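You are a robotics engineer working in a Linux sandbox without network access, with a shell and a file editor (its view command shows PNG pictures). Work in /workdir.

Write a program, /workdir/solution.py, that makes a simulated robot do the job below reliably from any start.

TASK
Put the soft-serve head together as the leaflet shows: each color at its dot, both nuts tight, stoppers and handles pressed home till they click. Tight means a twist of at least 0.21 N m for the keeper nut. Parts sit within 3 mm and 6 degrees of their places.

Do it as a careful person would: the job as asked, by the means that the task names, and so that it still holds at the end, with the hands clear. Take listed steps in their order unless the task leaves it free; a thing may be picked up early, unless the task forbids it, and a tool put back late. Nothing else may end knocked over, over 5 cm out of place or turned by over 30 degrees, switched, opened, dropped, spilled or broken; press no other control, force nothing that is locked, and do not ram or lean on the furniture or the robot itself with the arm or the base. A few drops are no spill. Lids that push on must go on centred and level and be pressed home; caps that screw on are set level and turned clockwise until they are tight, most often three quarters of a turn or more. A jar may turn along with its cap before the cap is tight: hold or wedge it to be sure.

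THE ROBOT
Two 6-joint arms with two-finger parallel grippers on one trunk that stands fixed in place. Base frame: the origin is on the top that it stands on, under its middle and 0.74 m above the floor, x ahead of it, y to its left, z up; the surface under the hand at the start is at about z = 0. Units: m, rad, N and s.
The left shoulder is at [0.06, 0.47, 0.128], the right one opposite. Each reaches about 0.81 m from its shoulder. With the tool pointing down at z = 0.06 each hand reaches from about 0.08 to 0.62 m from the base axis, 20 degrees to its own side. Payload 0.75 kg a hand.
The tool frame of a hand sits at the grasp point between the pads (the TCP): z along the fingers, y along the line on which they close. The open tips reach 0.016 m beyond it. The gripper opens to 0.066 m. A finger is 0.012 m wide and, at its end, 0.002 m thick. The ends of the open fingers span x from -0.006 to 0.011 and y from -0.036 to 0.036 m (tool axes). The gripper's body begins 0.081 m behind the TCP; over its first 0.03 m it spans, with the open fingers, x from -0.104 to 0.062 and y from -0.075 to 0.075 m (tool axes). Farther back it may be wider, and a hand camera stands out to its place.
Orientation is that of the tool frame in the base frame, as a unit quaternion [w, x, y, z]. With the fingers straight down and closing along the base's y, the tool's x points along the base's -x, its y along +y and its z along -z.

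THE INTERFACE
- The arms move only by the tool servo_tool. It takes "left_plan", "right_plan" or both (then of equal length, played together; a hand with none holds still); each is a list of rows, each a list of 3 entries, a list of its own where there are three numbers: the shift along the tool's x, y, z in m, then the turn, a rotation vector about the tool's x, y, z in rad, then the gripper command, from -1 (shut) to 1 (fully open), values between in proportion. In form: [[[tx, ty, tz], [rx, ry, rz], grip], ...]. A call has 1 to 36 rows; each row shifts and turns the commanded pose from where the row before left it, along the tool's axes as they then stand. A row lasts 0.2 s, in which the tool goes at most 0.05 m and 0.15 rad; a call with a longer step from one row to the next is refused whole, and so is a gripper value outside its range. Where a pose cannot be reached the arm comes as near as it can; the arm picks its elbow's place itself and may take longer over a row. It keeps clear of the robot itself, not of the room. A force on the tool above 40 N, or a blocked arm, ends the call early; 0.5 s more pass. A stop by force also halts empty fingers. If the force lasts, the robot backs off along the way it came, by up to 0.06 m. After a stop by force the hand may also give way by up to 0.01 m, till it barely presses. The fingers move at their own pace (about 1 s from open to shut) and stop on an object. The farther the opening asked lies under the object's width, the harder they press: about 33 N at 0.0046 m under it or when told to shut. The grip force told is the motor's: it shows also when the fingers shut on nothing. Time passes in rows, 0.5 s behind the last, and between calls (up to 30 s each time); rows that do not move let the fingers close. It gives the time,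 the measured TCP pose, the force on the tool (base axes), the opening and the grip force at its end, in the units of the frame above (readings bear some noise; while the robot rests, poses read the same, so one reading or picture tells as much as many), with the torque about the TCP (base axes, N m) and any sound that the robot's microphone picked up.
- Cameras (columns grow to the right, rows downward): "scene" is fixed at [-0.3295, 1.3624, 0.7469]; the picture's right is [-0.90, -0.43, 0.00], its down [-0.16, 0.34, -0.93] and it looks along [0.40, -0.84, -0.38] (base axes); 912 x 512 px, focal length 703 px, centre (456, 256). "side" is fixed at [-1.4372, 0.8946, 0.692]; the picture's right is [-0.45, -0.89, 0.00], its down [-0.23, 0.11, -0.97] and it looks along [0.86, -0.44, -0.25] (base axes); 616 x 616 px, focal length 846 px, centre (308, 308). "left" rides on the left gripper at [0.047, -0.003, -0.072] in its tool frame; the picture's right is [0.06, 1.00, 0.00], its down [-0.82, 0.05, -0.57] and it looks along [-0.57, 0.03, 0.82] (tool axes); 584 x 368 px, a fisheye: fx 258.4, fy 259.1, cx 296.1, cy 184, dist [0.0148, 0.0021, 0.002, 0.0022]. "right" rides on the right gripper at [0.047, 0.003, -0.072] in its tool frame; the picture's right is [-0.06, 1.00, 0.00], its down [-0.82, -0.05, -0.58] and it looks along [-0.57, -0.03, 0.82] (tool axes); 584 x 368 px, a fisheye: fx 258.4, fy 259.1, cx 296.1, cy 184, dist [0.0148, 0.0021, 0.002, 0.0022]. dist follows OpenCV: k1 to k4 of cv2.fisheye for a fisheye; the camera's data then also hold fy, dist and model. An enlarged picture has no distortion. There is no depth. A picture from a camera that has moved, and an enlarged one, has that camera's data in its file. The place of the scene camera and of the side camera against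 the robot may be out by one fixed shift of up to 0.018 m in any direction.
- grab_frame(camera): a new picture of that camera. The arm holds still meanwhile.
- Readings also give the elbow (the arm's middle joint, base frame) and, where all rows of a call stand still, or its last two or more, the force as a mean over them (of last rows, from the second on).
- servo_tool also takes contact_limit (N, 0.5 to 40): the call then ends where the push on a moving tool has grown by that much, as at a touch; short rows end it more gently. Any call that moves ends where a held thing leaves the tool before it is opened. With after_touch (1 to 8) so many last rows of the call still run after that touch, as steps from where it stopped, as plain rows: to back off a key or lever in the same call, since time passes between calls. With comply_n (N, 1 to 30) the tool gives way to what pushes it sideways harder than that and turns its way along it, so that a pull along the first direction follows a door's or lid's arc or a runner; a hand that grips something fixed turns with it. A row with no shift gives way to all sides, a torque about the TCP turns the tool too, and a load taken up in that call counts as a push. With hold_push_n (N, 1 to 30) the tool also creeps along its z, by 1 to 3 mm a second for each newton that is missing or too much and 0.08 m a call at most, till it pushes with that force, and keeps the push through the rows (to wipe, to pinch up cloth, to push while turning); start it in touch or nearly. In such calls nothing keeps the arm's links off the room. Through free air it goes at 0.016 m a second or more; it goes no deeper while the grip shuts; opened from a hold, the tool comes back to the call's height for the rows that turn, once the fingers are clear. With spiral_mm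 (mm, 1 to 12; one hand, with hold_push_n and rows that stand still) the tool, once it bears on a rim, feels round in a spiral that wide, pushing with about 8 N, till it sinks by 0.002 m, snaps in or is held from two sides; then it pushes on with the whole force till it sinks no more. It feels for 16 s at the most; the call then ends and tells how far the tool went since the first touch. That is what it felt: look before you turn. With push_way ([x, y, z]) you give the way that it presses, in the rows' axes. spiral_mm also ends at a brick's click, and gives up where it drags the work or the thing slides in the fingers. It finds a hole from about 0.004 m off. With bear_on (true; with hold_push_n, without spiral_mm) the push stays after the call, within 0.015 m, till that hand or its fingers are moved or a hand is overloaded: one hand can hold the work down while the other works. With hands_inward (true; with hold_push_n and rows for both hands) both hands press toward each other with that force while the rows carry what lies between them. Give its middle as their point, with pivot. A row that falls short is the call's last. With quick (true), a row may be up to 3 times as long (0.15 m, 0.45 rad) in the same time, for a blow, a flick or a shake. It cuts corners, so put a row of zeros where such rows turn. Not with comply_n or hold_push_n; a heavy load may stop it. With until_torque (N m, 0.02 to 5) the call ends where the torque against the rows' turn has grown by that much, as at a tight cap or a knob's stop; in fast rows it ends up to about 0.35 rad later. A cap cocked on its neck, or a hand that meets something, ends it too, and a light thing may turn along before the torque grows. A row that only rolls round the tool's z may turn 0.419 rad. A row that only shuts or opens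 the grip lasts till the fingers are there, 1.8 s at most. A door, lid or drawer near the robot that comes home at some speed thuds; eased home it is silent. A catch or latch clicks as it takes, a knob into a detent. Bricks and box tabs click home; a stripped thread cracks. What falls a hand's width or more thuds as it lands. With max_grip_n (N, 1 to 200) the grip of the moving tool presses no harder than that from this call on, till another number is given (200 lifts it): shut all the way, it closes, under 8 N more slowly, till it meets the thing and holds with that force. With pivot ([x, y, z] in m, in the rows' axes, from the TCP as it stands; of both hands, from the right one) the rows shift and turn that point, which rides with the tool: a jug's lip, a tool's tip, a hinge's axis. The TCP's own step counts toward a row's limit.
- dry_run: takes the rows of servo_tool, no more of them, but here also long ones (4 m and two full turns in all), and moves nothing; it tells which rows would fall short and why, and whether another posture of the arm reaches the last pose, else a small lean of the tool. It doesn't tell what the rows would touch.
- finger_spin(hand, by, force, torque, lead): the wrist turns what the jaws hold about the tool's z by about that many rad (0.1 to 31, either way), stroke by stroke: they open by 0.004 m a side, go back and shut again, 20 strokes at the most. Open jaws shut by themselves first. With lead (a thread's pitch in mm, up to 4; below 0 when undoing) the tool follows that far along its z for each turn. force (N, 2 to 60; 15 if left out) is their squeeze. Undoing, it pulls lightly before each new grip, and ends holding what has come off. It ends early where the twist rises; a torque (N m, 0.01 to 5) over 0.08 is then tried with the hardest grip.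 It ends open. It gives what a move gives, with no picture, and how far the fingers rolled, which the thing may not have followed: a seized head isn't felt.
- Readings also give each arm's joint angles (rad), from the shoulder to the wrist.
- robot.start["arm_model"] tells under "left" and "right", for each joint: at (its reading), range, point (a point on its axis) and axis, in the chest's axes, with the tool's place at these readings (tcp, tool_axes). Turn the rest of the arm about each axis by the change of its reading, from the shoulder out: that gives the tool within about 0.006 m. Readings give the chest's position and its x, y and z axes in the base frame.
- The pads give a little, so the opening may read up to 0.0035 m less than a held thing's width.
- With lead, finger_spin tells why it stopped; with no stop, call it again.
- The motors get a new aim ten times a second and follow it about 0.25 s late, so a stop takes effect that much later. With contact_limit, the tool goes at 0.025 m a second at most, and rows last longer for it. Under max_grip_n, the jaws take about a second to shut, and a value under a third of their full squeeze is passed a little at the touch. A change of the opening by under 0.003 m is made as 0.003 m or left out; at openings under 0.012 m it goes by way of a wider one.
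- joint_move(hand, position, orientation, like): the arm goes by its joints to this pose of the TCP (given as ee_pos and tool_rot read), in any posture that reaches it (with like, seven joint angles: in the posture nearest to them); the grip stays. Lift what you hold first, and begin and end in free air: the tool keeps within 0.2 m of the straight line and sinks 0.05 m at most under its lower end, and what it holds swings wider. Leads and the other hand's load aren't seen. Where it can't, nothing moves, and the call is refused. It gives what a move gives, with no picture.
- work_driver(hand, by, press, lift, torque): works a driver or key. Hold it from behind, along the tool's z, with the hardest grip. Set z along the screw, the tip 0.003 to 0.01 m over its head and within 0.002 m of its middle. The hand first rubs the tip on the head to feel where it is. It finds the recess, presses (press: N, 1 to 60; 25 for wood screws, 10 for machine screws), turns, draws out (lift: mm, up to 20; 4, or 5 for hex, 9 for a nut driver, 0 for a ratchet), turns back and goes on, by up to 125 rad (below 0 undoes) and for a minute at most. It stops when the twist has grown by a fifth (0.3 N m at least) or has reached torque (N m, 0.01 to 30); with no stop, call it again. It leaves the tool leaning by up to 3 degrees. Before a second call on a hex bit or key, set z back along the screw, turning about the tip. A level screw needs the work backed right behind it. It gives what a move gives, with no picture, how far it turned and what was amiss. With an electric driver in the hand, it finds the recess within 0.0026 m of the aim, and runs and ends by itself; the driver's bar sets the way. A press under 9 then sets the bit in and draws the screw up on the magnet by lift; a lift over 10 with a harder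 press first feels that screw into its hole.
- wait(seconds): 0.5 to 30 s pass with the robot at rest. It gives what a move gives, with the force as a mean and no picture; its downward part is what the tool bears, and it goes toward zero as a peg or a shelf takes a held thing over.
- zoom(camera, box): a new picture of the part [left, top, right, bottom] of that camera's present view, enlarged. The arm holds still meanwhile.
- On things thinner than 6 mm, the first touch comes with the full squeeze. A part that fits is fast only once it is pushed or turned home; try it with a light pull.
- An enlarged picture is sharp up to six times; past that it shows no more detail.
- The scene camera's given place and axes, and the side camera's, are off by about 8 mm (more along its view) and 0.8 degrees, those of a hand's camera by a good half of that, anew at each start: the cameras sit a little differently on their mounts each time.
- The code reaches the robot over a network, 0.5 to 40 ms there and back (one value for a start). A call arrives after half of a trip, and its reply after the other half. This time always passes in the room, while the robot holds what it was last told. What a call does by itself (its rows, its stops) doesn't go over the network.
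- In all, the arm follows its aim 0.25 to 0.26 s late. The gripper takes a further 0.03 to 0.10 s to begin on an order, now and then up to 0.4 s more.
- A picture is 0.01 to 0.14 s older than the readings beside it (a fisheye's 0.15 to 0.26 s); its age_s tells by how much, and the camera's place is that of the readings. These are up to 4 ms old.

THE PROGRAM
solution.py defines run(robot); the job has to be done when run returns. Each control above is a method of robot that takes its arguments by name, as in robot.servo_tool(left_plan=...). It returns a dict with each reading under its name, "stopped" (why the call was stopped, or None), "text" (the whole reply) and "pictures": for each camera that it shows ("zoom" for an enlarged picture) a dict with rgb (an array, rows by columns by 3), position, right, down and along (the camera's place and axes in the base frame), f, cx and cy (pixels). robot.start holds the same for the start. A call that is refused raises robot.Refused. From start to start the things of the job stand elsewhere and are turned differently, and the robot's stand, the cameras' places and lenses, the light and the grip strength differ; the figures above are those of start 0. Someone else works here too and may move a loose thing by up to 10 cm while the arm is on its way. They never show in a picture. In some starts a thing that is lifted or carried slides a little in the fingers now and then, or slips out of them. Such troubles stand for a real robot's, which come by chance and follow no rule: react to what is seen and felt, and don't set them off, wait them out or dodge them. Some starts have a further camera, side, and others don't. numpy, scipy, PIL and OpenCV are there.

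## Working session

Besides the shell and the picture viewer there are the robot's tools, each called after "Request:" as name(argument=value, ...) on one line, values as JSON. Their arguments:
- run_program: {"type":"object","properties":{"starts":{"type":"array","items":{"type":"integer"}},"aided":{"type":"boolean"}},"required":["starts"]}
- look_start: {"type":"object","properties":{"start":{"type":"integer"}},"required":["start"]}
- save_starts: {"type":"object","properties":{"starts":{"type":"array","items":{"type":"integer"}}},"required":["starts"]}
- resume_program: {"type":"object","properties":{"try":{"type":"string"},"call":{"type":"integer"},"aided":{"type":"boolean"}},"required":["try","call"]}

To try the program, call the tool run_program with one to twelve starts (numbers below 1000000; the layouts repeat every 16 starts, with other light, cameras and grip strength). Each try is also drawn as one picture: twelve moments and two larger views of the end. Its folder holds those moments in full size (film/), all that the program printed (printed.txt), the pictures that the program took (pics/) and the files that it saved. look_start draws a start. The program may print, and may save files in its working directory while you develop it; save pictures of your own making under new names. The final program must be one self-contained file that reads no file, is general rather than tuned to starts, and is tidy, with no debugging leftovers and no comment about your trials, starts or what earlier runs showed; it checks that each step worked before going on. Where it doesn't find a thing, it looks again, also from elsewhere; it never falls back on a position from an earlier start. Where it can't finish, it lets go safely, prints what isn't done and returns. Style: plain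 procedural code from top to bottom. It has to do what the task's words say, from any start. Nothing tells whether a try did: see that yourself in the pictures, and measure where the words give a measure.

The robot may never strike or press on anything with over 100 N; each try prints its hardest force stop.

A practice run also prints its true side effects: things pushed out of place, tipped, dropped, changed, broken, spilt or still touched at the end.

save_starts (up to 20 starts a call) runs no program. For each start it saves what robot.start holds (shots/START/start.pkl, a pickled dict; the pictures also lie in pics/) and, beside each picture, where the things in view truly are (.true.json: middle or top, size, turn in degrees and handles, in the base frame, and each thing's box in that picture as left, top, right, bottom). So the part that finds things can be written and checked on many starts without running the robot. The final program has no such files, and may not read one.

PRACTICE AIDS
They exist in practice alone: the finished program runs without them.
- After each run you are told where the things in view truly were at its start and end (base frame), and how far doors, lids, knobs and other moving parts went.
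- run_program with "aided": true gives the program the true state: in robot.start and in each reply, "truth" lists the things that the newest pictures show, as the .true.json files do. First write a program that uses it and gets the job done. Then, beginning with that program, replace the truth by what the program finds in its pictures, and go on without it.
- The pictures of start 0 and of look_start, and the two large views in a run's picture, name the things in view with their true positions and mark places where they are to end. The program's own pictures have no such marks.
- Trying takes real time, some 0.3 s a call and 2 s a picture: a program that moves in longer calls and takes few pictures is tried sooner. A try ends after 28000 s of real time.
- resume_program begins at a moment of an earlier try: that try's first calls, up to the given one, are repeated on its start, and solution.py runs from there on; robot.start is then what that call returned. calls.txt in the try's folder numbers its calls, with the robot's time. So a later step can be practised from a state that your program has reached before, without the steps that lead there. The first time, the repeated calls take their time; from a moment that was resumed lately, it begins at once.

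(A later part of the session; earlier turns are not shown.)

```bash
cd /workdir; cat src/40_measuring.py src/45_finding.py
```

```text
# ---------------------------------------------------------------- measuring parts

def blur(image, sigma):
    return cv2.GaussianBlur(image, (0, 0), sigma)


def tint_map(view, tint, scale):
    """How much each pixel looks like a tint; scale is the picture's pixels per millimetre."""
    rgb = view.smooth / (255 * arms[view.hand].grey)
    hue, saturation, value = cv2.split(cv2.cvtColor(rgb, cv2.COLOR_RGB2HSV))
    plain = np.clip(2.5 - saturation / 0.12, 0, 1)
    if tint in COLOURS:
        low, high, least, most = COLOURS[tint]
        hue = (hue + 90) % 360 - 90
        return (np.clip(np.minimum(hue - low, high - hue) / 5 + 0.5, 0, 1) * (value > 0.06)
                * np.clip(np.minimum(saturation - least, most - saturation) / 0.1 + 0.5, 0, 1))
    if tint == 'white':
        return np.clip(1.5 * np.log(rgb.min(2) + 0.1), -1.3, 0) + 1
    if tint in ('black', 'hole'):
        return np.maximum(-np.log(value + 0.02) - 0.6, 0)
    disc = cv2.getStructuringElement(cv2.MORPH_ELLIPSE, (2 * int(1.3 * scale + 1) + 1,) * 2)
    wire = np.minimum(3 * cv2.morphologyEx(np.log(rgb.min(2) + 0.1), cv2.MORPH_TOPHAT, disc), 1) * plain
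    if tint == 'wire':
        return blur(wire, 0.3 * scale) - 0.6 * blur(wire, 2 * scale)
    return np.minimum(4 * blur(wire, 1.5 * scale), 1)


def round_outline(kind, eye):
    """The edges of a round part that show from an eye in its frame: points, tangents, outward normals and bands."""
    z, r = profile_of(kind)
    tints = [corner[2] for corner in PROFILES[kind]]
    along = unit(np.stack([np.diff(r), np.diff(z)], 1))
    far, bearing = np.hypot(eye[0], eye[1]), np.arctan2(eye[1], eye[0])
    pieces = []

    def add(angle, radius, height, tangent, outward, band):
        out = np.stack([np.cos(bearing + angle), np.sin(bearing + angle), 0 * angle], 1)
        radius, lobe = np.reshape(radius, (-1, 1)), 8 * (bearing + angle[:, None])
        wave = 0.037 * (kind == 'nut') * (radius > 0.013)
        tangents = np.cross(Z, out) - 8 * wave * np.sin(lobe) * out if tangent is None else tangent[0] * out + tangent[1] * Z
        pieces.append(np.hstack([radius * (1 + wave * np.cos(lobe)) * out + np.reshape(height, (-1, 1)) * Z, tangents,
                                 outward[0] * out + outward[1] * Z, np.full((len(angle), 1), band)]))

    for k in range(1, len(z) - 1):
        angle = np.linspace(0, 2 * np.pi, int(r[k] * 4000), endpoint=False)
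        below, above = (along[j, 1] * (far * np.cos(angle) - r[k]) - along[j, 0] * (eye[2] - z[k]) > 0 for j in (k - 1, k))
        marked = tints[k] != tints[k - 1] or along[k] @ along[k - 1] < 0.5
        upper = TINT_RANK.index(tints[k]) >= TINT_RANK.index(tints[k - 1])
        add(angle[below & (~above | (marked and not upper))], r[k], z[k], None, along[k - 1], k - 1)
        add(angle[above & (~below | (marked and upper))], r[k], z[k], None, -along[k], k)
        cosine = (r[k] + along[k, 0] * (eye[2] - z[k]) / max(along[k, 1], 1e-6)) / far
        if abs(cosine) < 1 and along[k, 1] > 0.3:
            count = int((z[k + 1] - z[k]) / 0.0022)
            share, side = grid((np.arange(count) + 0.5) / max(count, 1), [-1, 1])
            add(side * np.arccos(cosine), r[k] + share * (r[k + 1] - r[k]), z[k] + share * (z[k + 1] - z[k]), along[k],
                along[k, ::-1] * [1, -1], k)
    edges = np.vstack(pieces)
    path = edges[:, :3] + np.geomspace(0.001, 0.07, 14)[:, None, None] * unit(eye - edges[:, :3])
    hidden = np.hypot(path[..., 0], path[..., 1]) < np.interp(path[..., 2], z, r, 0, 0) - 0.0002
    edges = edges[~hidden.any(0)]
    return edges[:, :3], edges[:, 3:6], edges[:, 6:9], edges[:, 9].astype(int)


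def eye_in(view, pose):
    return spot(inv(pose), view.camera[:3, 3])


def helix():
    """The middle line of a spring's wire."""
    turns = np.linspace(0, 5, 120)
    height = np.interp(turns, [0, 1, 4, 5], [0.0012, 0.00345, 0.02555, 0.0278])
    return np.stack([0.0098 * np.cos(2 * np.pi * turns), 0.0098 * np.sin(2 * np.pi * turns), height], 1)


def edge_directions(image):
    """The direction of edges, doubled so that it doesn't matter which side is the brighter."""
    down, across = np.gradient(image)
    return np.dstack([down ** 2 - across ** 2, 2 * down * across]) / (down ** 2 + across ** 2 + 0.04 ** 2)[..., None]


def edge_map(view, scale, gain):
    """The directions of a picture's edges, spread over about half a millimetre."""
    return blur(edge_directions(gain * scale * blur(np.log(view.smooth.mean(2) + 20), 0.2 * scale)).astype(np.float32), 0.35 * scale)


def running_along(edges, pixels, normals):
    """How well the edges at rows of pixels run across these normals."""
    seen, (across, down) = sample(edges, pixels, 0.0), normals.T
    return (seen[..., 0] * (down ** 2 - across ** 2) + seen[..., 1] * 2 * down * across).mean(1)


def outline_likeness(views, part, near, around=()):
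    """A function that tells how well the tints on either side of a part's outline suit a pose, for many shifts of it."""
    names = [part.colour if corner[2] == 'own' else corner[2] for corner in PROFILES[part.kind]]
    scales = [pixels_per_mm(view, near) for view in views]
    tints = [{name: blur(tint_map(view, name, scale), 0.6 * scale) for name in set(names) - {'metal', ''}}
             for view, scale in zip(views, scales)]
    edges = [edge_map(view, scale, 0.5) for view, scale in zip(views, scales)]

    def likeness(pose, shifts):
        total = np.zeros(len(shifts))
        for view, scale, maps, edge in zip(views, scales, tints, edges):
            points, tangents, outward, bands = round_outline(part.kind, eye_in(view, pose))
            normals = edge_pixels(view, pose, points, tangents, outward)[1]
            pixels = project(view, place(pose, points) + shifts[:, None])
            used = np.isin(np.take(names, bands), list(maps)) & in_sight(view.camera[:3, 3], place(pose, points), around)
            for name in set(np.take(names, bands[used])):
                mine = used & (np.take(names, bands) == name)
                inside, outside = (sample(maps[name], pixels[:, mine] + way * scale * normals[mine]) for way in (-1.3, 1.3))
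                suits = np.nan_to_num(np.clip(inside - outside, -0.2, 0.6) + 0.15 * np.minimum(inside, 1))
                total += suits.sum(1) * (3 if name == 'hole' else 1) / max(used.sum(), 20)
            if part.kind == 'nut' and used.sum() > 20:
                total += running_along(edge, pixels[:, used], normals[used])
        return total / len(views)
    return likeness


def wire_likeness(views, near):
    """The same for a spring, from the bright line and the edges along its wire."""
    scales, line = [pixels_per_mm(view, near) for view in views], helix()
    wires = [tint_map(view, 'wire', scale) for view, scale in zip(views, scales)]
    edges = [edge_map(view, scale, 0.25) for view, scale in zip(views, scales)]

    def likeness(pose, shifts):
        total = 0
        for view, wire, edge in zip(views, wires, edges):
            normals = edge_pixels(view, pose, line, np.gradient(line, axis=0), line)[1]
            pixels = project(view, place(pose, line) + shifts[:, None])
            total += sample(wire, pixels, 0.0).mean(1) + running_along(edge, pixels, normals)
        return total / len(views)
    return likeness


def climb(likeness, kind, pose, reach, swing, rounds=4, tries=10):
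    """Tries random shifts and turns about the part's middle, ever smaller; gives the best likeness and its pose."""
    half = frame(at=length(kind) / 2 * Z)
    best = (-np.inf, pose)
    for size in 0.6 ** np.arange(rounds):
        for rotvec in np.vstack([np.zeros(3), size * rng.normal(size=(tries, 3)) * swing]):
            turned = best[1] @ half @ frame(turn(rotvec)) @ inv(half)
            shifts = np.vstack([np.zeros(3), size * reach * rng.normal(size=(60, 3))])
            scores = likeness(turned, shifts)
            if scores.max() > best[0]:
                best = (scores.max(), shifted(turned, shifts[scores.argmax()]))
    return best


def resting_poses(kind):
    """The ways a round part can rest on a level top, each with its middle over the origin."""
    z, r = profile_of(kind)
    half = length(kind) / 2
    poses = [frame()] + [frame(about(X, np.pi), 2 * half * Z)] * (kind in ('nut', 'stopper', 'handle'))
    tilts = {'nut': (0.5, np.pi / 2), 'handle': (1.52,), 'spring': (0.3, np.pi / 2)}.get(kind, (np.pi / 2,))
    for tilt, yaw in zip(*grid(tilts, np.arange(0, 2 * np.pi, np.pi / 10))):
        rot = about(Z, yaw) @ about(Y, tilt)
        poses.append(frame(rot, -half * rot[:, 2] * [1, 1, 0] - np.min(z * np.cos(tilt) - r * np.sin(tilt)) * Z))
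    return poses


def best_first(found):
    return sorted(found, key=lambda item: -item[0])


def rough_poses(likeness, kind, near):
    """Resting poses near a place on the table, a board or the head, each with its likeness; the first stands upright."""
    found = []
    for pose in resting_poses(kind):
        pose = shifted(pose, [near[0], near[1], 0.003 + (LEDGE_TOP + 0.001) * (near[2] > LEDGE_TOP)])
        for reach, count, heights in ((0.0175, 8 if found else 18, (-0.003, 0.005)), (0.003, 5, (-0.002, 0, 0.002))):
            shifts = np.stack(grid(*[np.linspace(-reach, reach, count)] * 2, heights), 1)
            scores = likeness(pose, shifts)
            pose = shifted(pose, shifts[scores.argmax()])
        found.append((scores.max(), pose))
    return found


def fit_round(views, kind, pose, spread, reaches, around=()):
    """Fits a round part's outline, turning it about its middle; spread is in m and rad, the reaches in mm."""
    half = length(kind) / 2 * Z

    def outline(view, centred):
        points, tangents, outward, _ = round_outline(kind, eye_in(view, centred) + half)
        seen = in_sight(view.camera[:3, 3], place(centred, points - half), around)
        return points[seen] - half, tangents[seen], outward[seen]

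    scale = np.mean([pixels_per_mm(view, spot(pose, half)) for view in views])
    reaches = [max(1.5, round(2 * reach * scale) / 2) for reach in reaches]
    spins, free = ((0, 0.26, 0.52), 0.3) if kind == 'nut' else ((0,), 1e-4)
    centred, share = max((fit_outline(views, outline, pose @ upright(*half, spin), [spread[0]] * 3 + [spread[1]] * 2 + [free], reaches)
                          for spin in spins), key=lambda fit: fit[1])
    return centred @ frame(at=-half), share


def fit_spring(likeness, poses):
    """Fits the wire to rough poses of a spring, in which its turn about its own axis is unknown."""
    shifts = np.stack(grid(*[np.linspace(-0.0036, 0.0036, 7)] * 2, (-0.0015, 0, 0.0015)), 1)
    found = []
    for pose in poses:
        for spin in np.arange(0, 2 * np.pi, np.pi / 4):
            scores = likeness(pose @ frame(about(Z, spin)), shifts)
            found.append((scores.max(), shifted(pose @ frame(about(Z, spin)), shifts[scores.argmax()])))
    found = [climb(likeness, 'spring', pose, 0.001, [0.07, 0.07, 0.3]) for _, pose in best_first(found)[:8]]
    found += [climb(likeness, 'spring', best_first(found)[0][1] @ frame(about(Z, 2 * np.pi * part), 0.0074 * part * Z), 0.001, [0.07, 0.07, 0.3])
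              for part in (-1, -0.5, -0.25, 0.25, 0.5, 1)]
    return climb(likeness, 'spring', best_first(found)[0][1], 0.0005, [0.03, 0.03, 0.2])


def hub_checked(views, pose):
    """A standing nut's pose, the way up that the pictures show: its hub is a ring on its top only when it is upside down."""
    hub_up, hub_down = sorted([pose, pose @ frame(about(X, np.pi), 0.024 * Z)], key=lambda pose: pose[2, 2])
    ring, heights, shows = circle_outline(0 * Z, 0.0093, 40), np.linspace(-0.001, 0.001, 5)[:, None, None] * Z, 0
    for view in views:
        edges = edge_map(view, pixels_per_mm(view, pose[:3, 3]), 0.5)
        shows += running_along(edges, project(view, place(hub_up, ring[0]) + heights), edge_pixels(view, hub_up, *ring)[1]) / len(views)
    return hub_up if shows.max() > 0.37 else hub_down


def measure_round(views, part, near):
    """The likeness and pose of a round part that rests near a place."""
    likeness = outline_likeness(views, part, near)
    standing, *others = rough_poses(likeness, part.kind, near)
    poses = [pose for _, pose in [standing] + best_first(others)]
    if part.kind == 'spring':
        return fit_spring(wire_likeness(views, near), poses[:24])
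    around = [solid for solid in fixed_solids() if gap(solid, near) < 0.08]
    found = []
    for pose, swing in zip(poses, [0] + [0.15] * (8 if part.kind == 'nut' else 3)):
        pose = climb(likeness, part.kind, pose, 0.002, [swing, swing, 0], rounds=5)[1]
        pose, share = fit_round(views, part.kind, pose, (0.004, 0.15), (2, 1.5, 1, 0.6, 0.5), around)
        found.append((likeness(pose, np.zeros((1, 3)))[0] + 0.4 * share + 0.03 * (pose[2, 2] > 0.997), pose))
    score, pose = best_first(found)[0]
    return score, hub_checked(views, pose) if part.kind == 'nut' and abs(pose[2, 2]) > 0.7 else pose


def bar_outline(view, pose):
    """The top face of the bar, with its five holes."""
    pieces = [circle_outline([0, y, 0.008], 0.0072, 20) for y in BORES] + [circle_outline([0, y, 0.008], 0.0049, 14) for y in STUDS]
    for side in (1, -1):
        pieces += [line_outline([0.015 * side, -0.112, 0.008], [0.015 * side, 0.112, 0.008], side * X, 36),
                   line_outline([-0.011, 0.112 * side, 0.008], [0.011, 0.112 * side, 0.008], side * Y, 6)]
    return np.concatenate(pieces, 1)


def fit_bar(views, pose, spread, reaches):
    scale = np.mean([pixels_per_mm(view, pose[:3, 3]) for view in views])
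    return fit_outline(views, bar_outline, pose, spread, [max(1.5, round(2 * reach * scale) / 2) for reach in reaches])


def bar_likeness(view, near):
    """How well the edges in a picture run along the bar's outline, for many shifts of a pose."""
    scale = pixels_per_mm(view, near)
    edges = edge_directions(scale * blur(np.log(view.smooth.mean(2) + 20), 0.5 * scale)).astype(np.float32)

    def likeness(pose, shifts):
        points, tangents, outward = bar_outline(view, pose)
        return running_along(edges, project(view, place(pose, points) + shifts[:, None]), edge_pixels(view, pose, points, tangents, outward)[1])
    return likeness


def valve_likeness(view, part, near):
    """The likeness of a valve's outline and of the two red rings, which show even in front of the white head."""
    outline, scale = outline_likeness([view], part, near), pixels_per_mm(view, near)
    redness = (view.smooth[..., 0] - view.smooth[..., 1]) / (view.smooth.sum(2) + 30)
    lines = blur(np.clip(40 * (redness - blur(redness, scale)), 0, 1) * (view.smooth[..., 2] > 60), 0.3 * scale)

    def likeness(pose, shifts):
        eye = eye_in(view, pose)
        angle, height = grid(np.arctan2(eye[1], eye[0]) + np.linspace(-1, 1, 11), VALVE_RINGS)
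        rings = place(pose, np.stack([0.014 * np.cos(angle), 0.014 * np.sin(angle), height], 1))
        return outline(pose, shifts) + 0.3 * sample(lines, project(view, rings + shifts[:, None]), 0.0).mean(1)
    return likeness


def likeness_for(views, part, near, around=()):
    if part.kind == 'bar':
        return bar_likeness(views[-1], near)
    return wire_likeness(views, near) if part.kind == 'spring' else outline_likeness(views, part, near, around)


def screens(part, near):
    """What may hide a part that is near a place."""
    return [solid for solid in fixed_solids() + loose_solids(part) if gap(solid, near) < 0.08]


def measure_seated(views, part, seat):
    """The likeness and pose of a part that sits on its seat, or is stuck on its way there."""
    near = spot(seat, length(part.kind) / 2 * Z)
    likeness = likeness_for(views, part, near, screens(part, near))
    shifts = np.stack(grid(*[np.linspace(-0.002, 0.002, 5)] * 2, np.linspace(-0.003, 0.003, 7)), 1)
    spins = {'spring': np.arange(8) * np.pi / 4, 'nut': (0, 0.26, 0.52)}.get(part.kind, (0,))
    found = []
    for height, spin in product(np.arange(0, MOUTH[part.kind] - SEAT[part.kind] + 0.003, 0.006), spins):
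        pose = seat @ upright(0, 0, height, spin)
        scores = likeness(pose, shifts)
        found.append((scores.max() - 2 * height, shifted(pose, shifts[scores.argmax()])))
    return best_first(found)[0]


def slipped_poses(likeness, part, pose, hand_axes):
    """Poses to which a part may have slid and swung between the pads, the likeliest first."""
    shifts = 0.0015 * np.stack(grid(np.arange(-9, 10), [0], np.arange(-6, 17)), 1) @ hand_axes.T
    found = []
    for angle in np.arange(-4, 5) * (0.035 if part.kind in ('valve', 'bar') else 0.06):
        rot = about(hand_axes[:, 1], angle) @ pose[:3, :3]
        swung = frame(rot, spot(pose, part.hold) - rot @ part.hold)
        scores = likeness(swung, shifts) - 5 * norm(shifts, axis=1) - 0.3 * abs(angle)
        found.append((scores.max(), shifted(swung, shifts[scores.argmax()])))
    return [pose for _, pose in best_first(found)]


def measure_held(view, part, pose):
    """The likeness and pose of a part in the fingers, which keeps its last known pose unless another suits much better."""
    near = spot(pose, length(part.kind) / 2 * Z)
    likeness = valve_likeness(view, part, near) if part.kind == 'valve' else likeness_for([view], part, near)

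    def fit_from(start, spread, reaches):
        if part.kind == 'spring':
            fitted, share = climb(likeness, 'spring', start, 0.0005, [0.02, 0.02, 0.15], rounds=3)[1], 0
        elif part.kind == 'bar':
            fitted, share = fit_bar([view], start, [0.001, 0.002, 0.002, 0.04, 0.03, 0.02], (2, 1.2, 0.8, 0.5, 0.4))
        else:
            fitted, share = fit_round([view], part.kind, start, spread, reaches + (0.8, 0.5, 0.3, 0.2, 0.2))
        moved = 7 * norm(spot(fitted, part.hold) - spot(pose, part.hold)) + 0.4 * norm(fitted[:3, 2] - pose[:3, 2])
        return likeness(fitted, np.zeros((1, 3)))[0] + 0.4 * share - moved, fitted

    score, fitted = fit_from(pose, (0.001, 0.03), ())
    starts = slipped_poses(likeness, part, pose, true_pose(view.hand, view.q)[:3, :3])[:3]
    unmoved = (score + 0.08, pose if part.kind == 'spring' else fitted)
    return best_first([unmoved] + [fit_from(start, (0.002, 0.06), (1.2, 1)) for start in starts])[0]


# ---------------------------------------------------------------- finding things on the table

def open_pixels(view, solids):
    """Ones where a picture shows neither the fingers nor any of these solids."""
    clouds = [place(true_pose(view.hand, view.q), finger) for finger in finger_points(view.width - 0.006)]
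    mask = np.ones(view.rgb.shape[:2], np.float32)
    for cloud in clouds + [skin(solid) for solid in solids + arm_solids(view.hand, view.q)[:1]]:
        cloud = cloud[(cloud - view.camera[:3, 3]) @ view.camera[:3, 2] > 0.02]
        if len(cloud) > 2:
            cv2.fillConvexPoly(mask, cv2.convexHull(project(view, cloud).astype(np.int32)), 0)
    return cv2.erode(mask, np.ones((3, 3)))


def flatten(view, image, height):
    """A picture laid out on the table's cells at a height."""
    corner = np.array([TABLE_X[0, 0], TABLE_Y[0, 0], height]) - view.camera[:3, 3]
    lens = np.array([[view.f, 0, view.centre[0]], [0, view.f, view.centre[1]], [0, 0, 1]])
    to_pixels = lens @ view.camera[:3, :3].T @ np.stack([CELL * Y, CELL * X, corner], 1)
    return cv2.warpPerspective(image, to_pixels, TABLE_X.shape[::-1], flags=cv2.INTER_LINEAR | cv2.WARP_INVERSE_MAP)


def table_map(views, tint, height, solids):
    """A tint, or the edges, for each cell of the table at a height: the mean of the pictures, and how well it was seen."""
    total, weights = 0, 0.03
    for view in views:
        coarse = np.dstack(np.meshgrid(*[np.linspace(0, len(view.rgb), 30)] * 2))
        steepness = cv2.resize(np.maximum(-rays(view, coarse)[..., 2], 0).astype(np.float32) ** 4, view.rgb.shape[1::-1])
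        weight = flatten(view, steepness * open_pixels(view, solids), height)[..., None]
        if tint == 'edges':
            layers = edge_directions(np.log(flatten(view, view.smooth, height).mean(2) + 20))
        else:
            layers = flatten(view, tint_map(view, tint, 0.8), height)[..., None]
        total, weights = total + weight * layers, weights + weight
    return total / weights, weights


def match(layers, template, size, widest_yaw, allowed=True):
    """The score and level pose at which template(u, v, yaw) suits a table map best."""
    a, b = np.meshgrid(*[np.arange(-int(size / CELL), int(size / CELL) + 1) * CELL] * 2, indexing='ij')

    def best_at(yaw):
        kernels = np.atleast_3d(template(a * np.cos(yaw) + b * np.sin(yaw), b * np.cos(yaw) - a * np.sin(yaw), yaw))
        score = sum(cv2.filter2D(layers[..., k], -1, kernels[..., k].astype(np.float32), borderType=cv2.BORDER_CONSTANT)
                    for k in range(layers.shape[2])) * allowed
        at = np.unravel_index(score.argmax(), score.shape)
        return score[at], yaw, upright(TABLE_X[at], TABLE_Y[at], 0, yaw)

    rough = best_first(map(best_at, np.arange(-widest_yaw, widest_yaw, 0.06)))[0][1]
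    return best_first(map(best_at, rough + np.arange(-2, 3) * 0.015))[0][::2]


def contrast(inside, around):
    return inside / inside.sum() - (around & ~inside) / (around & ~inside).sum()


def find_fixtures(views):
    """Finds the leaflet, by its lower edge, and the two boards."""
    solids = head_solids() + robot_solids()
    white, weights = table_map(views, 'white', 0.0, solids)
    white = np.clip(white - np.median(white[weights > 0.3]), -0.1, 1) * (weights > 0.06)
    score, pose = match(white, lambda u, v, yaw: contrast((np.abs(u - 0.01) < 0.01) & (np.abs(v) < 0.21), (np.abs(u) < 0.02) & (np.abs(v) < 0.245)),
                        0.25, 0.5, TABLE_X > world.head[0, 3] + 0.08)
    if score > 0.08:
        world.fixtures['leaflet'] = leaflet_solids(pose)
    world.dbg = [(score, pose)]
    green = table_map(views, 'green', BOARD_TOP, solids)[0]
    for hand, (half, _) in BOARDS.items():
        score, pose = match(green, lambda u, v, yaw: contrast((np.abs(u) < 0.085) & (np.abs(v) < half), (np.abs(u) < 0.1) & (np.abs(v) < half + 0.015)),
                            0.155, 0.8, SIDE[hand] * (TABLE_Y - world.head[1, 3]) > 0)
        if score > 0.4:
            world.fixtures[hand] = board_solids(hand, pose)
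        world.dbg.append((score, pose))


def bar_template(u, v, yaw):
    """Edge directions along the bar's sides and round its holes."""
    sides = np.exp(-((np.abs(u) - 0.015) / CELL) ** 2) * (np.abs(v) < 0.11) - np.exp(-((np.abs(v) - 0.112) / CELL) ** 2) * (np.abs(u) < 0.012)
    holes = sum(np.exp(-((np.hypot(u, v - y) - r) / CELL) ** 2 + 2j * np.arctan2(v - y, u))
                for y, r in zip(BORES + STUDS, (0.0072,) * 3 + (0.0049,) * 2))
    doubled = (sides / np.abs(sides).sum() + 2 * holes / np.abs(holes).sum()) * np.exp(2j * yaw) / 3
    return np.dstack([doubled.real, doubled.imag])


def bar_candidates(views):
    """Poses of the bar on its rest, on a board and on the table, the likeliest first."""
    solids = head_solids() + robot_solids() + world.fixtures.get('leaflet', [])
    found = []
    for height in (BAR_REST, 0.0):
        score, pose = match(table_map(views, 'edges', height + 0.008, solids)[0], bar_template, 0.12, np.pi / 2)
        found.append((score, shifted(pose, height * Z)))
    world.dbg += [f[0] for f in found]
    return [pose for _, pose in best_first(found)]


def candidates(views, part, count):
    """Places on the table, or on top of the head, that look like a round part, the likeliest first."""
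    solids = robot_solids() + world.fixtures.get('leaflet', []) + loose_solids(part)
    size = {'valve': 0.008, 'handle': 0.01, 'spring': 0.007}.get(part.kind, 0.006)
    usual, *others = {'valve': (0.068, 0.014), 'handle': (0.018, 0.06)}.get(part.kind, (0.016,))
    on_table = np.where((TABLE_X < TABLE_BACK) & (np.abs(TABLE_Y) < 0.59), 1, 0.3)
    over_head = np.min([gap(solid, np.dstack([TABLE_X, TABLE_Y, 0 * TABLE_X + 0.05])) for solid in head_solids()[:2]], 0) < 0
    levels = [(usual, on_table)] + [(height, 0.6 * on_table) for height in others] + [(HEAD_TOP + 0.008, 0.6 * over_head)] * (part.last is not None)
    found = []
    for height, weight in levels:
        heat = table_map(views, part.colour, height, solids + head_solids()[4 * (height > HEAD_TOP):])[0][..., 0]
        if part.kind == 'nut':
            heat = cv2.morphologyEx(np.minimum(heat, 1), cv2.MORPH_OPEN, np.ones((7, 7)))
        heat = blur(heat, 0.8 * size / CELL)
        ring = [np.roll(heat, np.round(4 * size / CELL * np.array([np.cos(a), np.sin(a)])).astype(int), (0, 1)) for a in np.arange(12) * np.pi / 6]
        heat = (heat - np.sort(ring, 0)[-5:].mean(0)) * weight
        for _ in range(count):
            at = np.unravel_index(heat.argmax(), heat.shape)
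            found.append((heat[at], np.array([TABLE_X[at], TABLE_Y[at], height])))
            heat[np.hypot(TABLE_X - TABLE_X[at], TABLE_Y - TABLE_Y[at]) < 3.5 * size] = 0
    world.dbg += [round(float(f[0]), 2) for f in best_first(found)]
    return [near for score, near in best_first(found)[:count] if score > 0.03]
```

```bash
cd /workdir; cat src/50_looking.py src/60_planning.py
```

```text
# ---------------------------------------------------------------- looking for parts

def nearer_hand(point):
    return 'left' if point[1] > 0 else 'right'


def go_and_look(hand, points, distance, liking, but=None):
    """Takes a hand's camera to where it sees points unhidden; liking(ways from them to the camera) rates the places."""
    target = points.mean(0)
    scale, aside, lean, roll = grid((1, 1.3, 1.7), np.arange(-np.pi, np.pi, np.pi / 8), (0.05, 0.25, 0.45, 0.65, 0.85), (0, -0.9, 0.9, -1.8, 1.8))
    poses = viewing_poses(target, scale * distance, heading_to(hand, target) + aside, lean, roll)
    q, eyes = joints_for(hand, poses), spot(poses, camera_mount(hand)[:3, 3])
    cost = 0.1 * np.abs(q - arms[hand].q).max(1) + 0.08 * np.abs(q[:, 3]) + 0.6 * scale - liking(unit(eyes - target))
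    usable = np.flatnonzero((joint_room(q) > 0.08) & (q[:, 4] > 0.5))
    usable = usable[np.argsort(cost[usable])]
    screens = [solid for solid in fixed_solids() + loose_solids(but) if gap(solid, target) < 0.25]
    usable = usable[clearance(hand, q[usable] + arms[hand].errors[:6], carried_shape(hand), obstacles(hand)) > 0.025][:150]
    hidden = 1 - in_sight(eyes[usable, None], points[None], screens).mean(1)
    for k in usable[np.argsort(cost[usable] + 3 * hidden)][:8]:
        if find_route(hand, q[k]) is not None:
            return travel(hand, q[k], rest=2)
    raise Setback('no place to look from')


def close_ups(hand, points, but=None):
    """Two enlarged pictures of some points, from well apart."""
    views, target = [], points.mean(0)

    def liking(ways):
        apart = [np.minimum(np.arccos(ways @ unit(view.camera[:3, 3] - target)), 0.85) for view in views]
        return 2 * sum(apart) - np.abs(np.arccos(ways[:, 2]) - 0.55)

    for _ in range(2):
        go_and_look(hand, points, 0.2 + np.ptp(points, axis=0).max() / 2, liking, but)
        views.append(snap_at(hand, points, 0.025))
    return views


def survey(hand, places, way=Z):
    """Wide pictures of places on the table, from above or from another way."""
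    views = []
    for x, y in places:
        go_and_look(hand, np.array([[x, y, 0.01]]), 0.38, lambda ways: -1.5 * np.arccos(ways @ unit(way)))
        views.append(snap(hand))
    return views


def survey_table(way=Z):
    places = np.array([(0.2, 0.02), (0.14, 0.24), (0.28, 0.42), (0.46, 0.42), (0.36, 0.24), (0.48, 0.17), (0.44, 0.0)])
    return [view for hand in sorted(SIDE, key=lambda hand: arms[hand].parked) for view in survey(hand, places * [1, SIDE[hand]], way)]


def around(near, kind):
    """Points that mark out the room which a part may take up near a place."""
    reach, height = {'valve': (0.012, 0.06), 'handle': (0.025, 0.02)}.get(kind, (0.013, 0))
    return near + np.array([reach * X, -reach * X, reach * Y, -reach * Y, height * Z])


def settled(kind, pose):
    """A pose, lifted or lowered onto the table, a board or the head if it is within the measuring error of that."""
    z, r = (np.zeros(1), np.zeros(1)) if kind == 'bar' else profile_of(kind)
    lowest = pose[2, 3] + np.min(z * pose[2, 2] - r * np.hypot(*pose[:2, 2]))
    levels = np.array([0, BAR_REST] if kind == 'bar' else [0, BOARD_TOP, LEDGE_TOP, HEAD_TOP]) - lowest
    lift = levels[np.abs(levels).argmin()]
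    return shifted(pose, lift * Z) if abs(lift) < 0.0035 else pose


def examine(part, near):
    """The likeness and pose of a part, from a close look at a place or, for the bar, a pose."""
    if part.kind == 'bar':
        views = close_ups(nearer_hand(near[:3, 3]), place(near, [[0, y, 0.01] for y in STUDS + BORES]), part)
        pose, score = fit_bar(views, near, [0.005] * 3 + [0.05] * 3, (4, 3, 2, 1.2, 0.8, 0.8))
    else:
        views = close_ups(nearer_hand(near), around(near, part.kind), part)
        score, pose = measure_round(views, part, near)
    log('examine', part.kind, part.colour, f'{score:.2f}', to_vector(pose), not is_vacant(part, pose))
    return score, settled(part.kind, pose)


def is_vacant(part, pose):
    """Whether a part's place is taken neither by a fixture nor by another of its kind."""
    centre = spot(pose, length(part.kind) / 2 * Z)
    twins = [other for other in world.parts if other is not part and other.pose is not None and other.kind == part.kind]
    core = centre - 0.005 * Z * (part.kind == 'nut')
    return all(norm(middle(twin) - centre) > 0.013 for twin in twins) and all(gap(solid, core) > -0.005 for solid in fixed_solids())


def search(part, views):
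    """Examines the places where wide pictures seem to show a part, and keeps the best pose; True if that is beyond doubt."""
    part.pose, part.placed, part.fast, world.dbg = None, False, False, []
    examined, best = world.examined.setdefault((part.kind, part.colour), []), (LEAST_LIKENESS[part.kind], None)
    places = bar_candidates(views) if part.kind == 'bar' else candidates(views, part, 6)
    log('candidates', part.kind, world.dbg[:6])
    for near in places:
        at = near[:3, 3] if part.kind == 'bar' else near
        if all(norm(at - seen) > 0.012 for seen, _, _ in examined):
            with suppress(Setback):
                examined.append((at, *examine(part, near)))
        best = best_first([best] + [(score, pose) for _, score, pose in examined if is_vacant(part, pose)])[0]
        if best[0] > SURE_LIKENESS[part.kind]:
            break
    part.pose = best[1]
    return best[0] > SURE_LIKENESS[part.kind]


def read_dots():
    """The colour of the dot under each bore."""
    dots = place(world.head, [[-0.029, y, 0.0887] for y in BORES])
    scores = np.zeros((3, 3))
    for hand in sorted(SIDE, key=lambda hand: arms[hand].parked):
        go_and_look(hand, dots, 0.24, lambda ways: 2 * np.minimum(-ways @ world.head[:3, 0], 0.6))
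        view = snap_at(hand, dots, 0.02)
        scale = pixels_per_mm(view, dots[1])
        scores += [sample(blur(tint_map(view, colour, scale), scale), project(view, dots)[None], 0.0)[0] for colour in FLAVOURS]
        order = max(permutations(range(3)), key=lambda order: scores[order, range(3)].sum())
        log('dots', scores.round(2).tolist())
        if np.sort(scores[order, range(3)])[1] > 0.5:
            return [FLAVOURS[k] for k in order]
    raise Setback('the dots cannot be read')


# ---------------------------------------------------------------- choosing grasps

def grasps_of(kind, height):
    """Ways to hold a part at a height: the tool's pose in the part's frame, the width, the gap beside the open fingers, and a cost.

    The angle between the fingers and the part's axis is positive where the camera is on the side of its foot.
    The bar may also be held aslant, which keeps the hand off a head close by, and short parts may be held by their ends.
    """
    found, half = [], length(kind) / 2
    width = 0.03 if kind == 'bar' else 2 * np.interp(height, *profile_of(kind)) + 0.001 * (kind == 'nut')
    for angle, (tip, spare, cost), slant in product(np.radians(GRASP_ANGLES[kind]), GRASP_DEPTHS, (0, 0.26, -0.26) if kind == 'bar' else (0,)):
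        pose = frame(about(Y, slant), height * Z) @ hand_pose(0 * Z, np.pi / 2 * (kind == 'bar'), angle)
        found.append((pose @ frame(at=(-0.003 * (kind != 'nut'), 0, tip - 0.016)), height, width + 0.004 * abs(slant), spare, cost + 4 * abs(slant)))
    if kind in ('spring', 'stopper', 'nut') and height == GRASP_HEIGHT[kind]:
        for angle, (tip, spare, cost) in product((-np.pi / 2, np.pi / 2), GRASP_DEPTHS[2:]):
            found.append((frame(about(X, angle), half * Z) @ frame(at=(-0.003, 0, tip - 0.016)), half, 2 * half, spare, 1.3 + cost))
    return [SimpleNamespace(pose=pose, hold=height * Z, width=width, spare=spare, cost=cost) for pose, height, width, spare, cost in found]


def fitting_cost(kind, pose):
    """How badly a tool pose, in a part's frame, suits fitting that part."""
    angle = np.degrees(np.arctan2(-pose[2, 0], -pose[2, 2]))
    return np.inf if abs(pose[2, 1]) > 0.5 else np.interp(angle, *zip(*FITTING_ANGLES[kind]), np.inf, np.inf)


def spins_for(kind, pose, grasp):
    """Turns about a part's own axis at which a grasp is worth trying."""
    if kind == 'bar':
        return np.array([0, np.pi])
    if abs(pose[2, 2]) > 0.6:
        return np.arange(0, 2 * np.pi, np.pi / 18)
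    down, fingers = -pose[2, :3], grasp.pose[:3, 2]
    straight_down = np.arctan2(down[1], down[0]) - np.arctan2(fingers[1], fingers[0])
    return straight_down + (np.linspace(-0.64, 0.64, 9) * (1 if abs(grasp.pose[2, 1]) < 0.5 else 1.4))


def postures(hand, kind, poses, grasp, solids, rise, spare, least=0.001):
    """For each of a part's poses, the cost and tool pose of the best way to have it in a grasp, coming from above."""
    spins = [spins_for(kind, pose, grasp) for pose in poses]
    owner = np.repeat(np.arange(len(poses)), [len(spin) for spin in spins])
    tools = np.array(poses)[owner] @ frame(about(Z, np.concatenate(spins))) @ grasp.pose
    lean = np.arccos(np.clip(-tools[:, 2, 2], -1, 1))
    q = joints_for(hand, tools)
    room = np.minimum(joint_room(q), joint_room(joints_for(hand, shifted(tools, rise * Z))))
    cost = np.full(len(tools), np.inf)
    good = np.flatnonzero((lean < 1.15) & (room > 0))
    if len(good):
        shape, boards = hand_balls(grasp.width + 2 * spare), [widened(solid, 0.005) for side in SIDE for solid in world.fixtures.get(side, [])]
        clear, off_boards = (clearance(hand, q[good] + arms[hand].errors[:6], *pair) for pair in ((shape, solids), (shape[:60], boards)))
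        cost[good] = (0.5 * lean[good] ** 2 + 2 * np.maximum(0.3 - room[good], 0) + 0.15 * np.abs(q[good, 3]) + 0.03 * np.abs(q[good, 5])
                      + 0.7 * np.maximum(0.8 - q[good, 4], 0) + 2 * np.abs(tools[good, 2, 1]) ** 2
                      + np.where(clear > least, 200 * np.maximum(0.005 - clear, 0), np.inf) + 500 * np.maximum(0.001 - off_boards, 0))
    best = [np.flatnonzero(owner == k)[cost[owner == k].argmin()] for k in range(len(poses))]
    return cost[best], tools[best]


def resting_places(part):
    """Poses in which a part may be laid down for a new grasp, and their costs; the bar goes back to where it lay."""
    if part.kind == 'bar':
        return [part.origin], np.zeros(1)
    spots = np.stack(grid(np.arange(0.1, 0.52, 0.02), np.arange(-0.5, 0.51, 0.02), [0.01]), 1)
    free = np.min([gap(solid, spots) for solid in obstacles('left', part)], 0)
    free[np.hypot(spots[:, 0] - 0.06, np.abs(spots[:, 1]) - 0.47) < 0.2] = 0
    lying = [pose for pose in resting_poses(part.kind) if abs(pose[2, 2]) < 0.1][::2]
    standing = resting_poses(part.kind)[:2 if part.kind == 'nut' else 1]
    poses, costs = [], []
    while free.max() > 0.035 and len(poses) < 200:
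        at, room = spots[free.argmax()], free.max()
        for pose in standing + lying * bool(room > length(part.kind) / 2 + 0.02):
            poses.append(shifted(pose, at * [1, 1, 0]))
            costs.append(20 * max(0.06 - room, 0) + 3 * (pose[2, 2] > 0.9 and part.kind in ('stopper', 'handle')))
        free[norm(spots - at, axis=1) < 0.08] = 0
    return poses, np.array(costs)


def either_way(part, pose):
    """A spring is the same either way up."""
    return [pose] + [pose @ frame(about(X, np.pi), length('spring') * Z)] * (part.kind == 'spring')


def cheapest(options, cost, count):
    """For each hand, so many options that are possible at all."""
    possible = sorted((option for option in options if np.isfinite(cost(option))), key=cost)
    return [option for hand in SIDE for option in [option for option in possible if option.hand == hand][:count]]


def ways_to_take(part, goal, height, solids):
    """For each hand and each grasp at a height, the best tool pose, what picking the part so costs, and what fitting it costs."""
    starts, options = either_way(part, part.pose), []
    for hand, grasp in product(SIDE, grasps_of(part.kind, height)):
        costs, tools = postures(hand, part.kind, starts, grasp, solids[hand], lift_for(part), grasp.spare)
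        costs += [2 * sum(hand == tried and norm((pose - tool) * [1, 1, 1, 12]) < 0.35 for tried, pose in part.failed) for tool in tools]
        end = fitting_cost(part.kind, grasp.pose) if hand in goal.hands and height == GRASP_HEIGHT[part.kind] else np.inf
        if np.isfinite(end):
            end += postures(hand, part.kind, [goal.pose], grasp, solids[hand], goal.rise, 0.003)[0][0]
        pick = costs.min() + grasp.cost
        options.append(SimpleNamespace(hand=hand, grasp=grasp, start=starts[costs.argmin()], tool=tools[costs.argmin()],
                                       pick=pick, end=end, cost=pick + end, rest=None))
    return options


def by_way_of_rest(part, options, solids, best):
    """The best move, or one to a resting place where that is cheaper, with all the moves that have to follow it."""
    places, place_costs = resting_places(part)
    onward, known = np.full(len(places), np.inf), {}

    def there(option):
        if id(option) not in known:
            known[id(option)] = postures(option.hand, part.kind, places, option.grasp, solids[option.hand], 0.03, option.grasp.spare)[0]
        return known[id(option)]

    for option in cheapest(options, lambda option: option.end + option.grasp.cost, 12):
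        onward = np.minimum(onward, there(option) + option.grasp.cost + option.end)
    for _ in range(3):
        for option in cheapest(options, lambda option: option.pick, 30):
            if option.pick + onward.min() + 0.3 < best.cost:
                costs = option.pick + there(option) + place_costs + onward + 0.3
                if costs.min() < best.cost:
                    best = SimpleNamespace(**{**vars(option), 'cost': costs.min(), 'rest': places[costs.argmin()]})
        if np.isfinite(best.cost) or not any(np.isfinite(option.pick) for option in options):
            break
        for option in options:
            if 0.2 < option.grasp.cost < 1:
                onward = np.minimum(onward, there(option) + (there(option) + place_costs + onward).min() + 0.5)
    return best


def plan_move(part, goal):
    """The cheapest next move that brings a part to its goal: straight there, or to a resting place for a new grasp."""
    solids = {hand: obstacles(hand, part) for hand in SIDE}
    options = ways_to_take(part, goal, GRASP_HEIGHT[part.kind], solids)
    if min(option.pick for option in options) > 3:
        options += [option for height in OTHER_HEIGHTS[part.kind] for option in ways_to_take(part, goal, height, solids)]
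    best = min(options, key=lambda option: option.cost)
    if best.cost > 2 and part.kind != 'bar' and not part.placed:
        best = by_way_of_rest(part, options, solids, best)
    if not np.isfinite(best.cost):
        lose(part, middle(part))
        raise Setback('no grasp can be found')
    return best


def lift_for(part):
    """How far the hand has to be able to rise with a part; one that is stuck halfway has to come out of or off the head."""
    on_head = norm(part.pose[:2, 3] - world.head[:2, 3]) < 0.12 and part.pose[2, 3] > 0.04
    return 0.02 if part.placed else max(LIFT, on_head * (MOUTH[part.kind] + 0.006 - part.pose[2, 3]))


def goal_at(kind, x, y):
    """Where a part is to go, given in the head's frame, how far above that it has to arrive, and which hands may fit it."""
    pose = world.head @ frame(at=(x, y, SEAT[kind]))
    hands = [hand for hand in SIDE if kind != 'nut' or nut_reach(hand, pose) > 0]
    return SimpleNamespace(pose=pose, rise=MOUTH[kind] - SEAT[kind] + 0.009, hands=hands or [nearer_hand(pose[:3, 3])])


def nut_reach(hand, seat):
    """The room that an arm's joints have left while it stands straight over a nut."""
    return joint_room(joints_for(hand, hand_pose(seat[:3, 3] + TURNING_HEIGHT * Z, heading_to(hand, seat[:3, 3]), 0)))
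```

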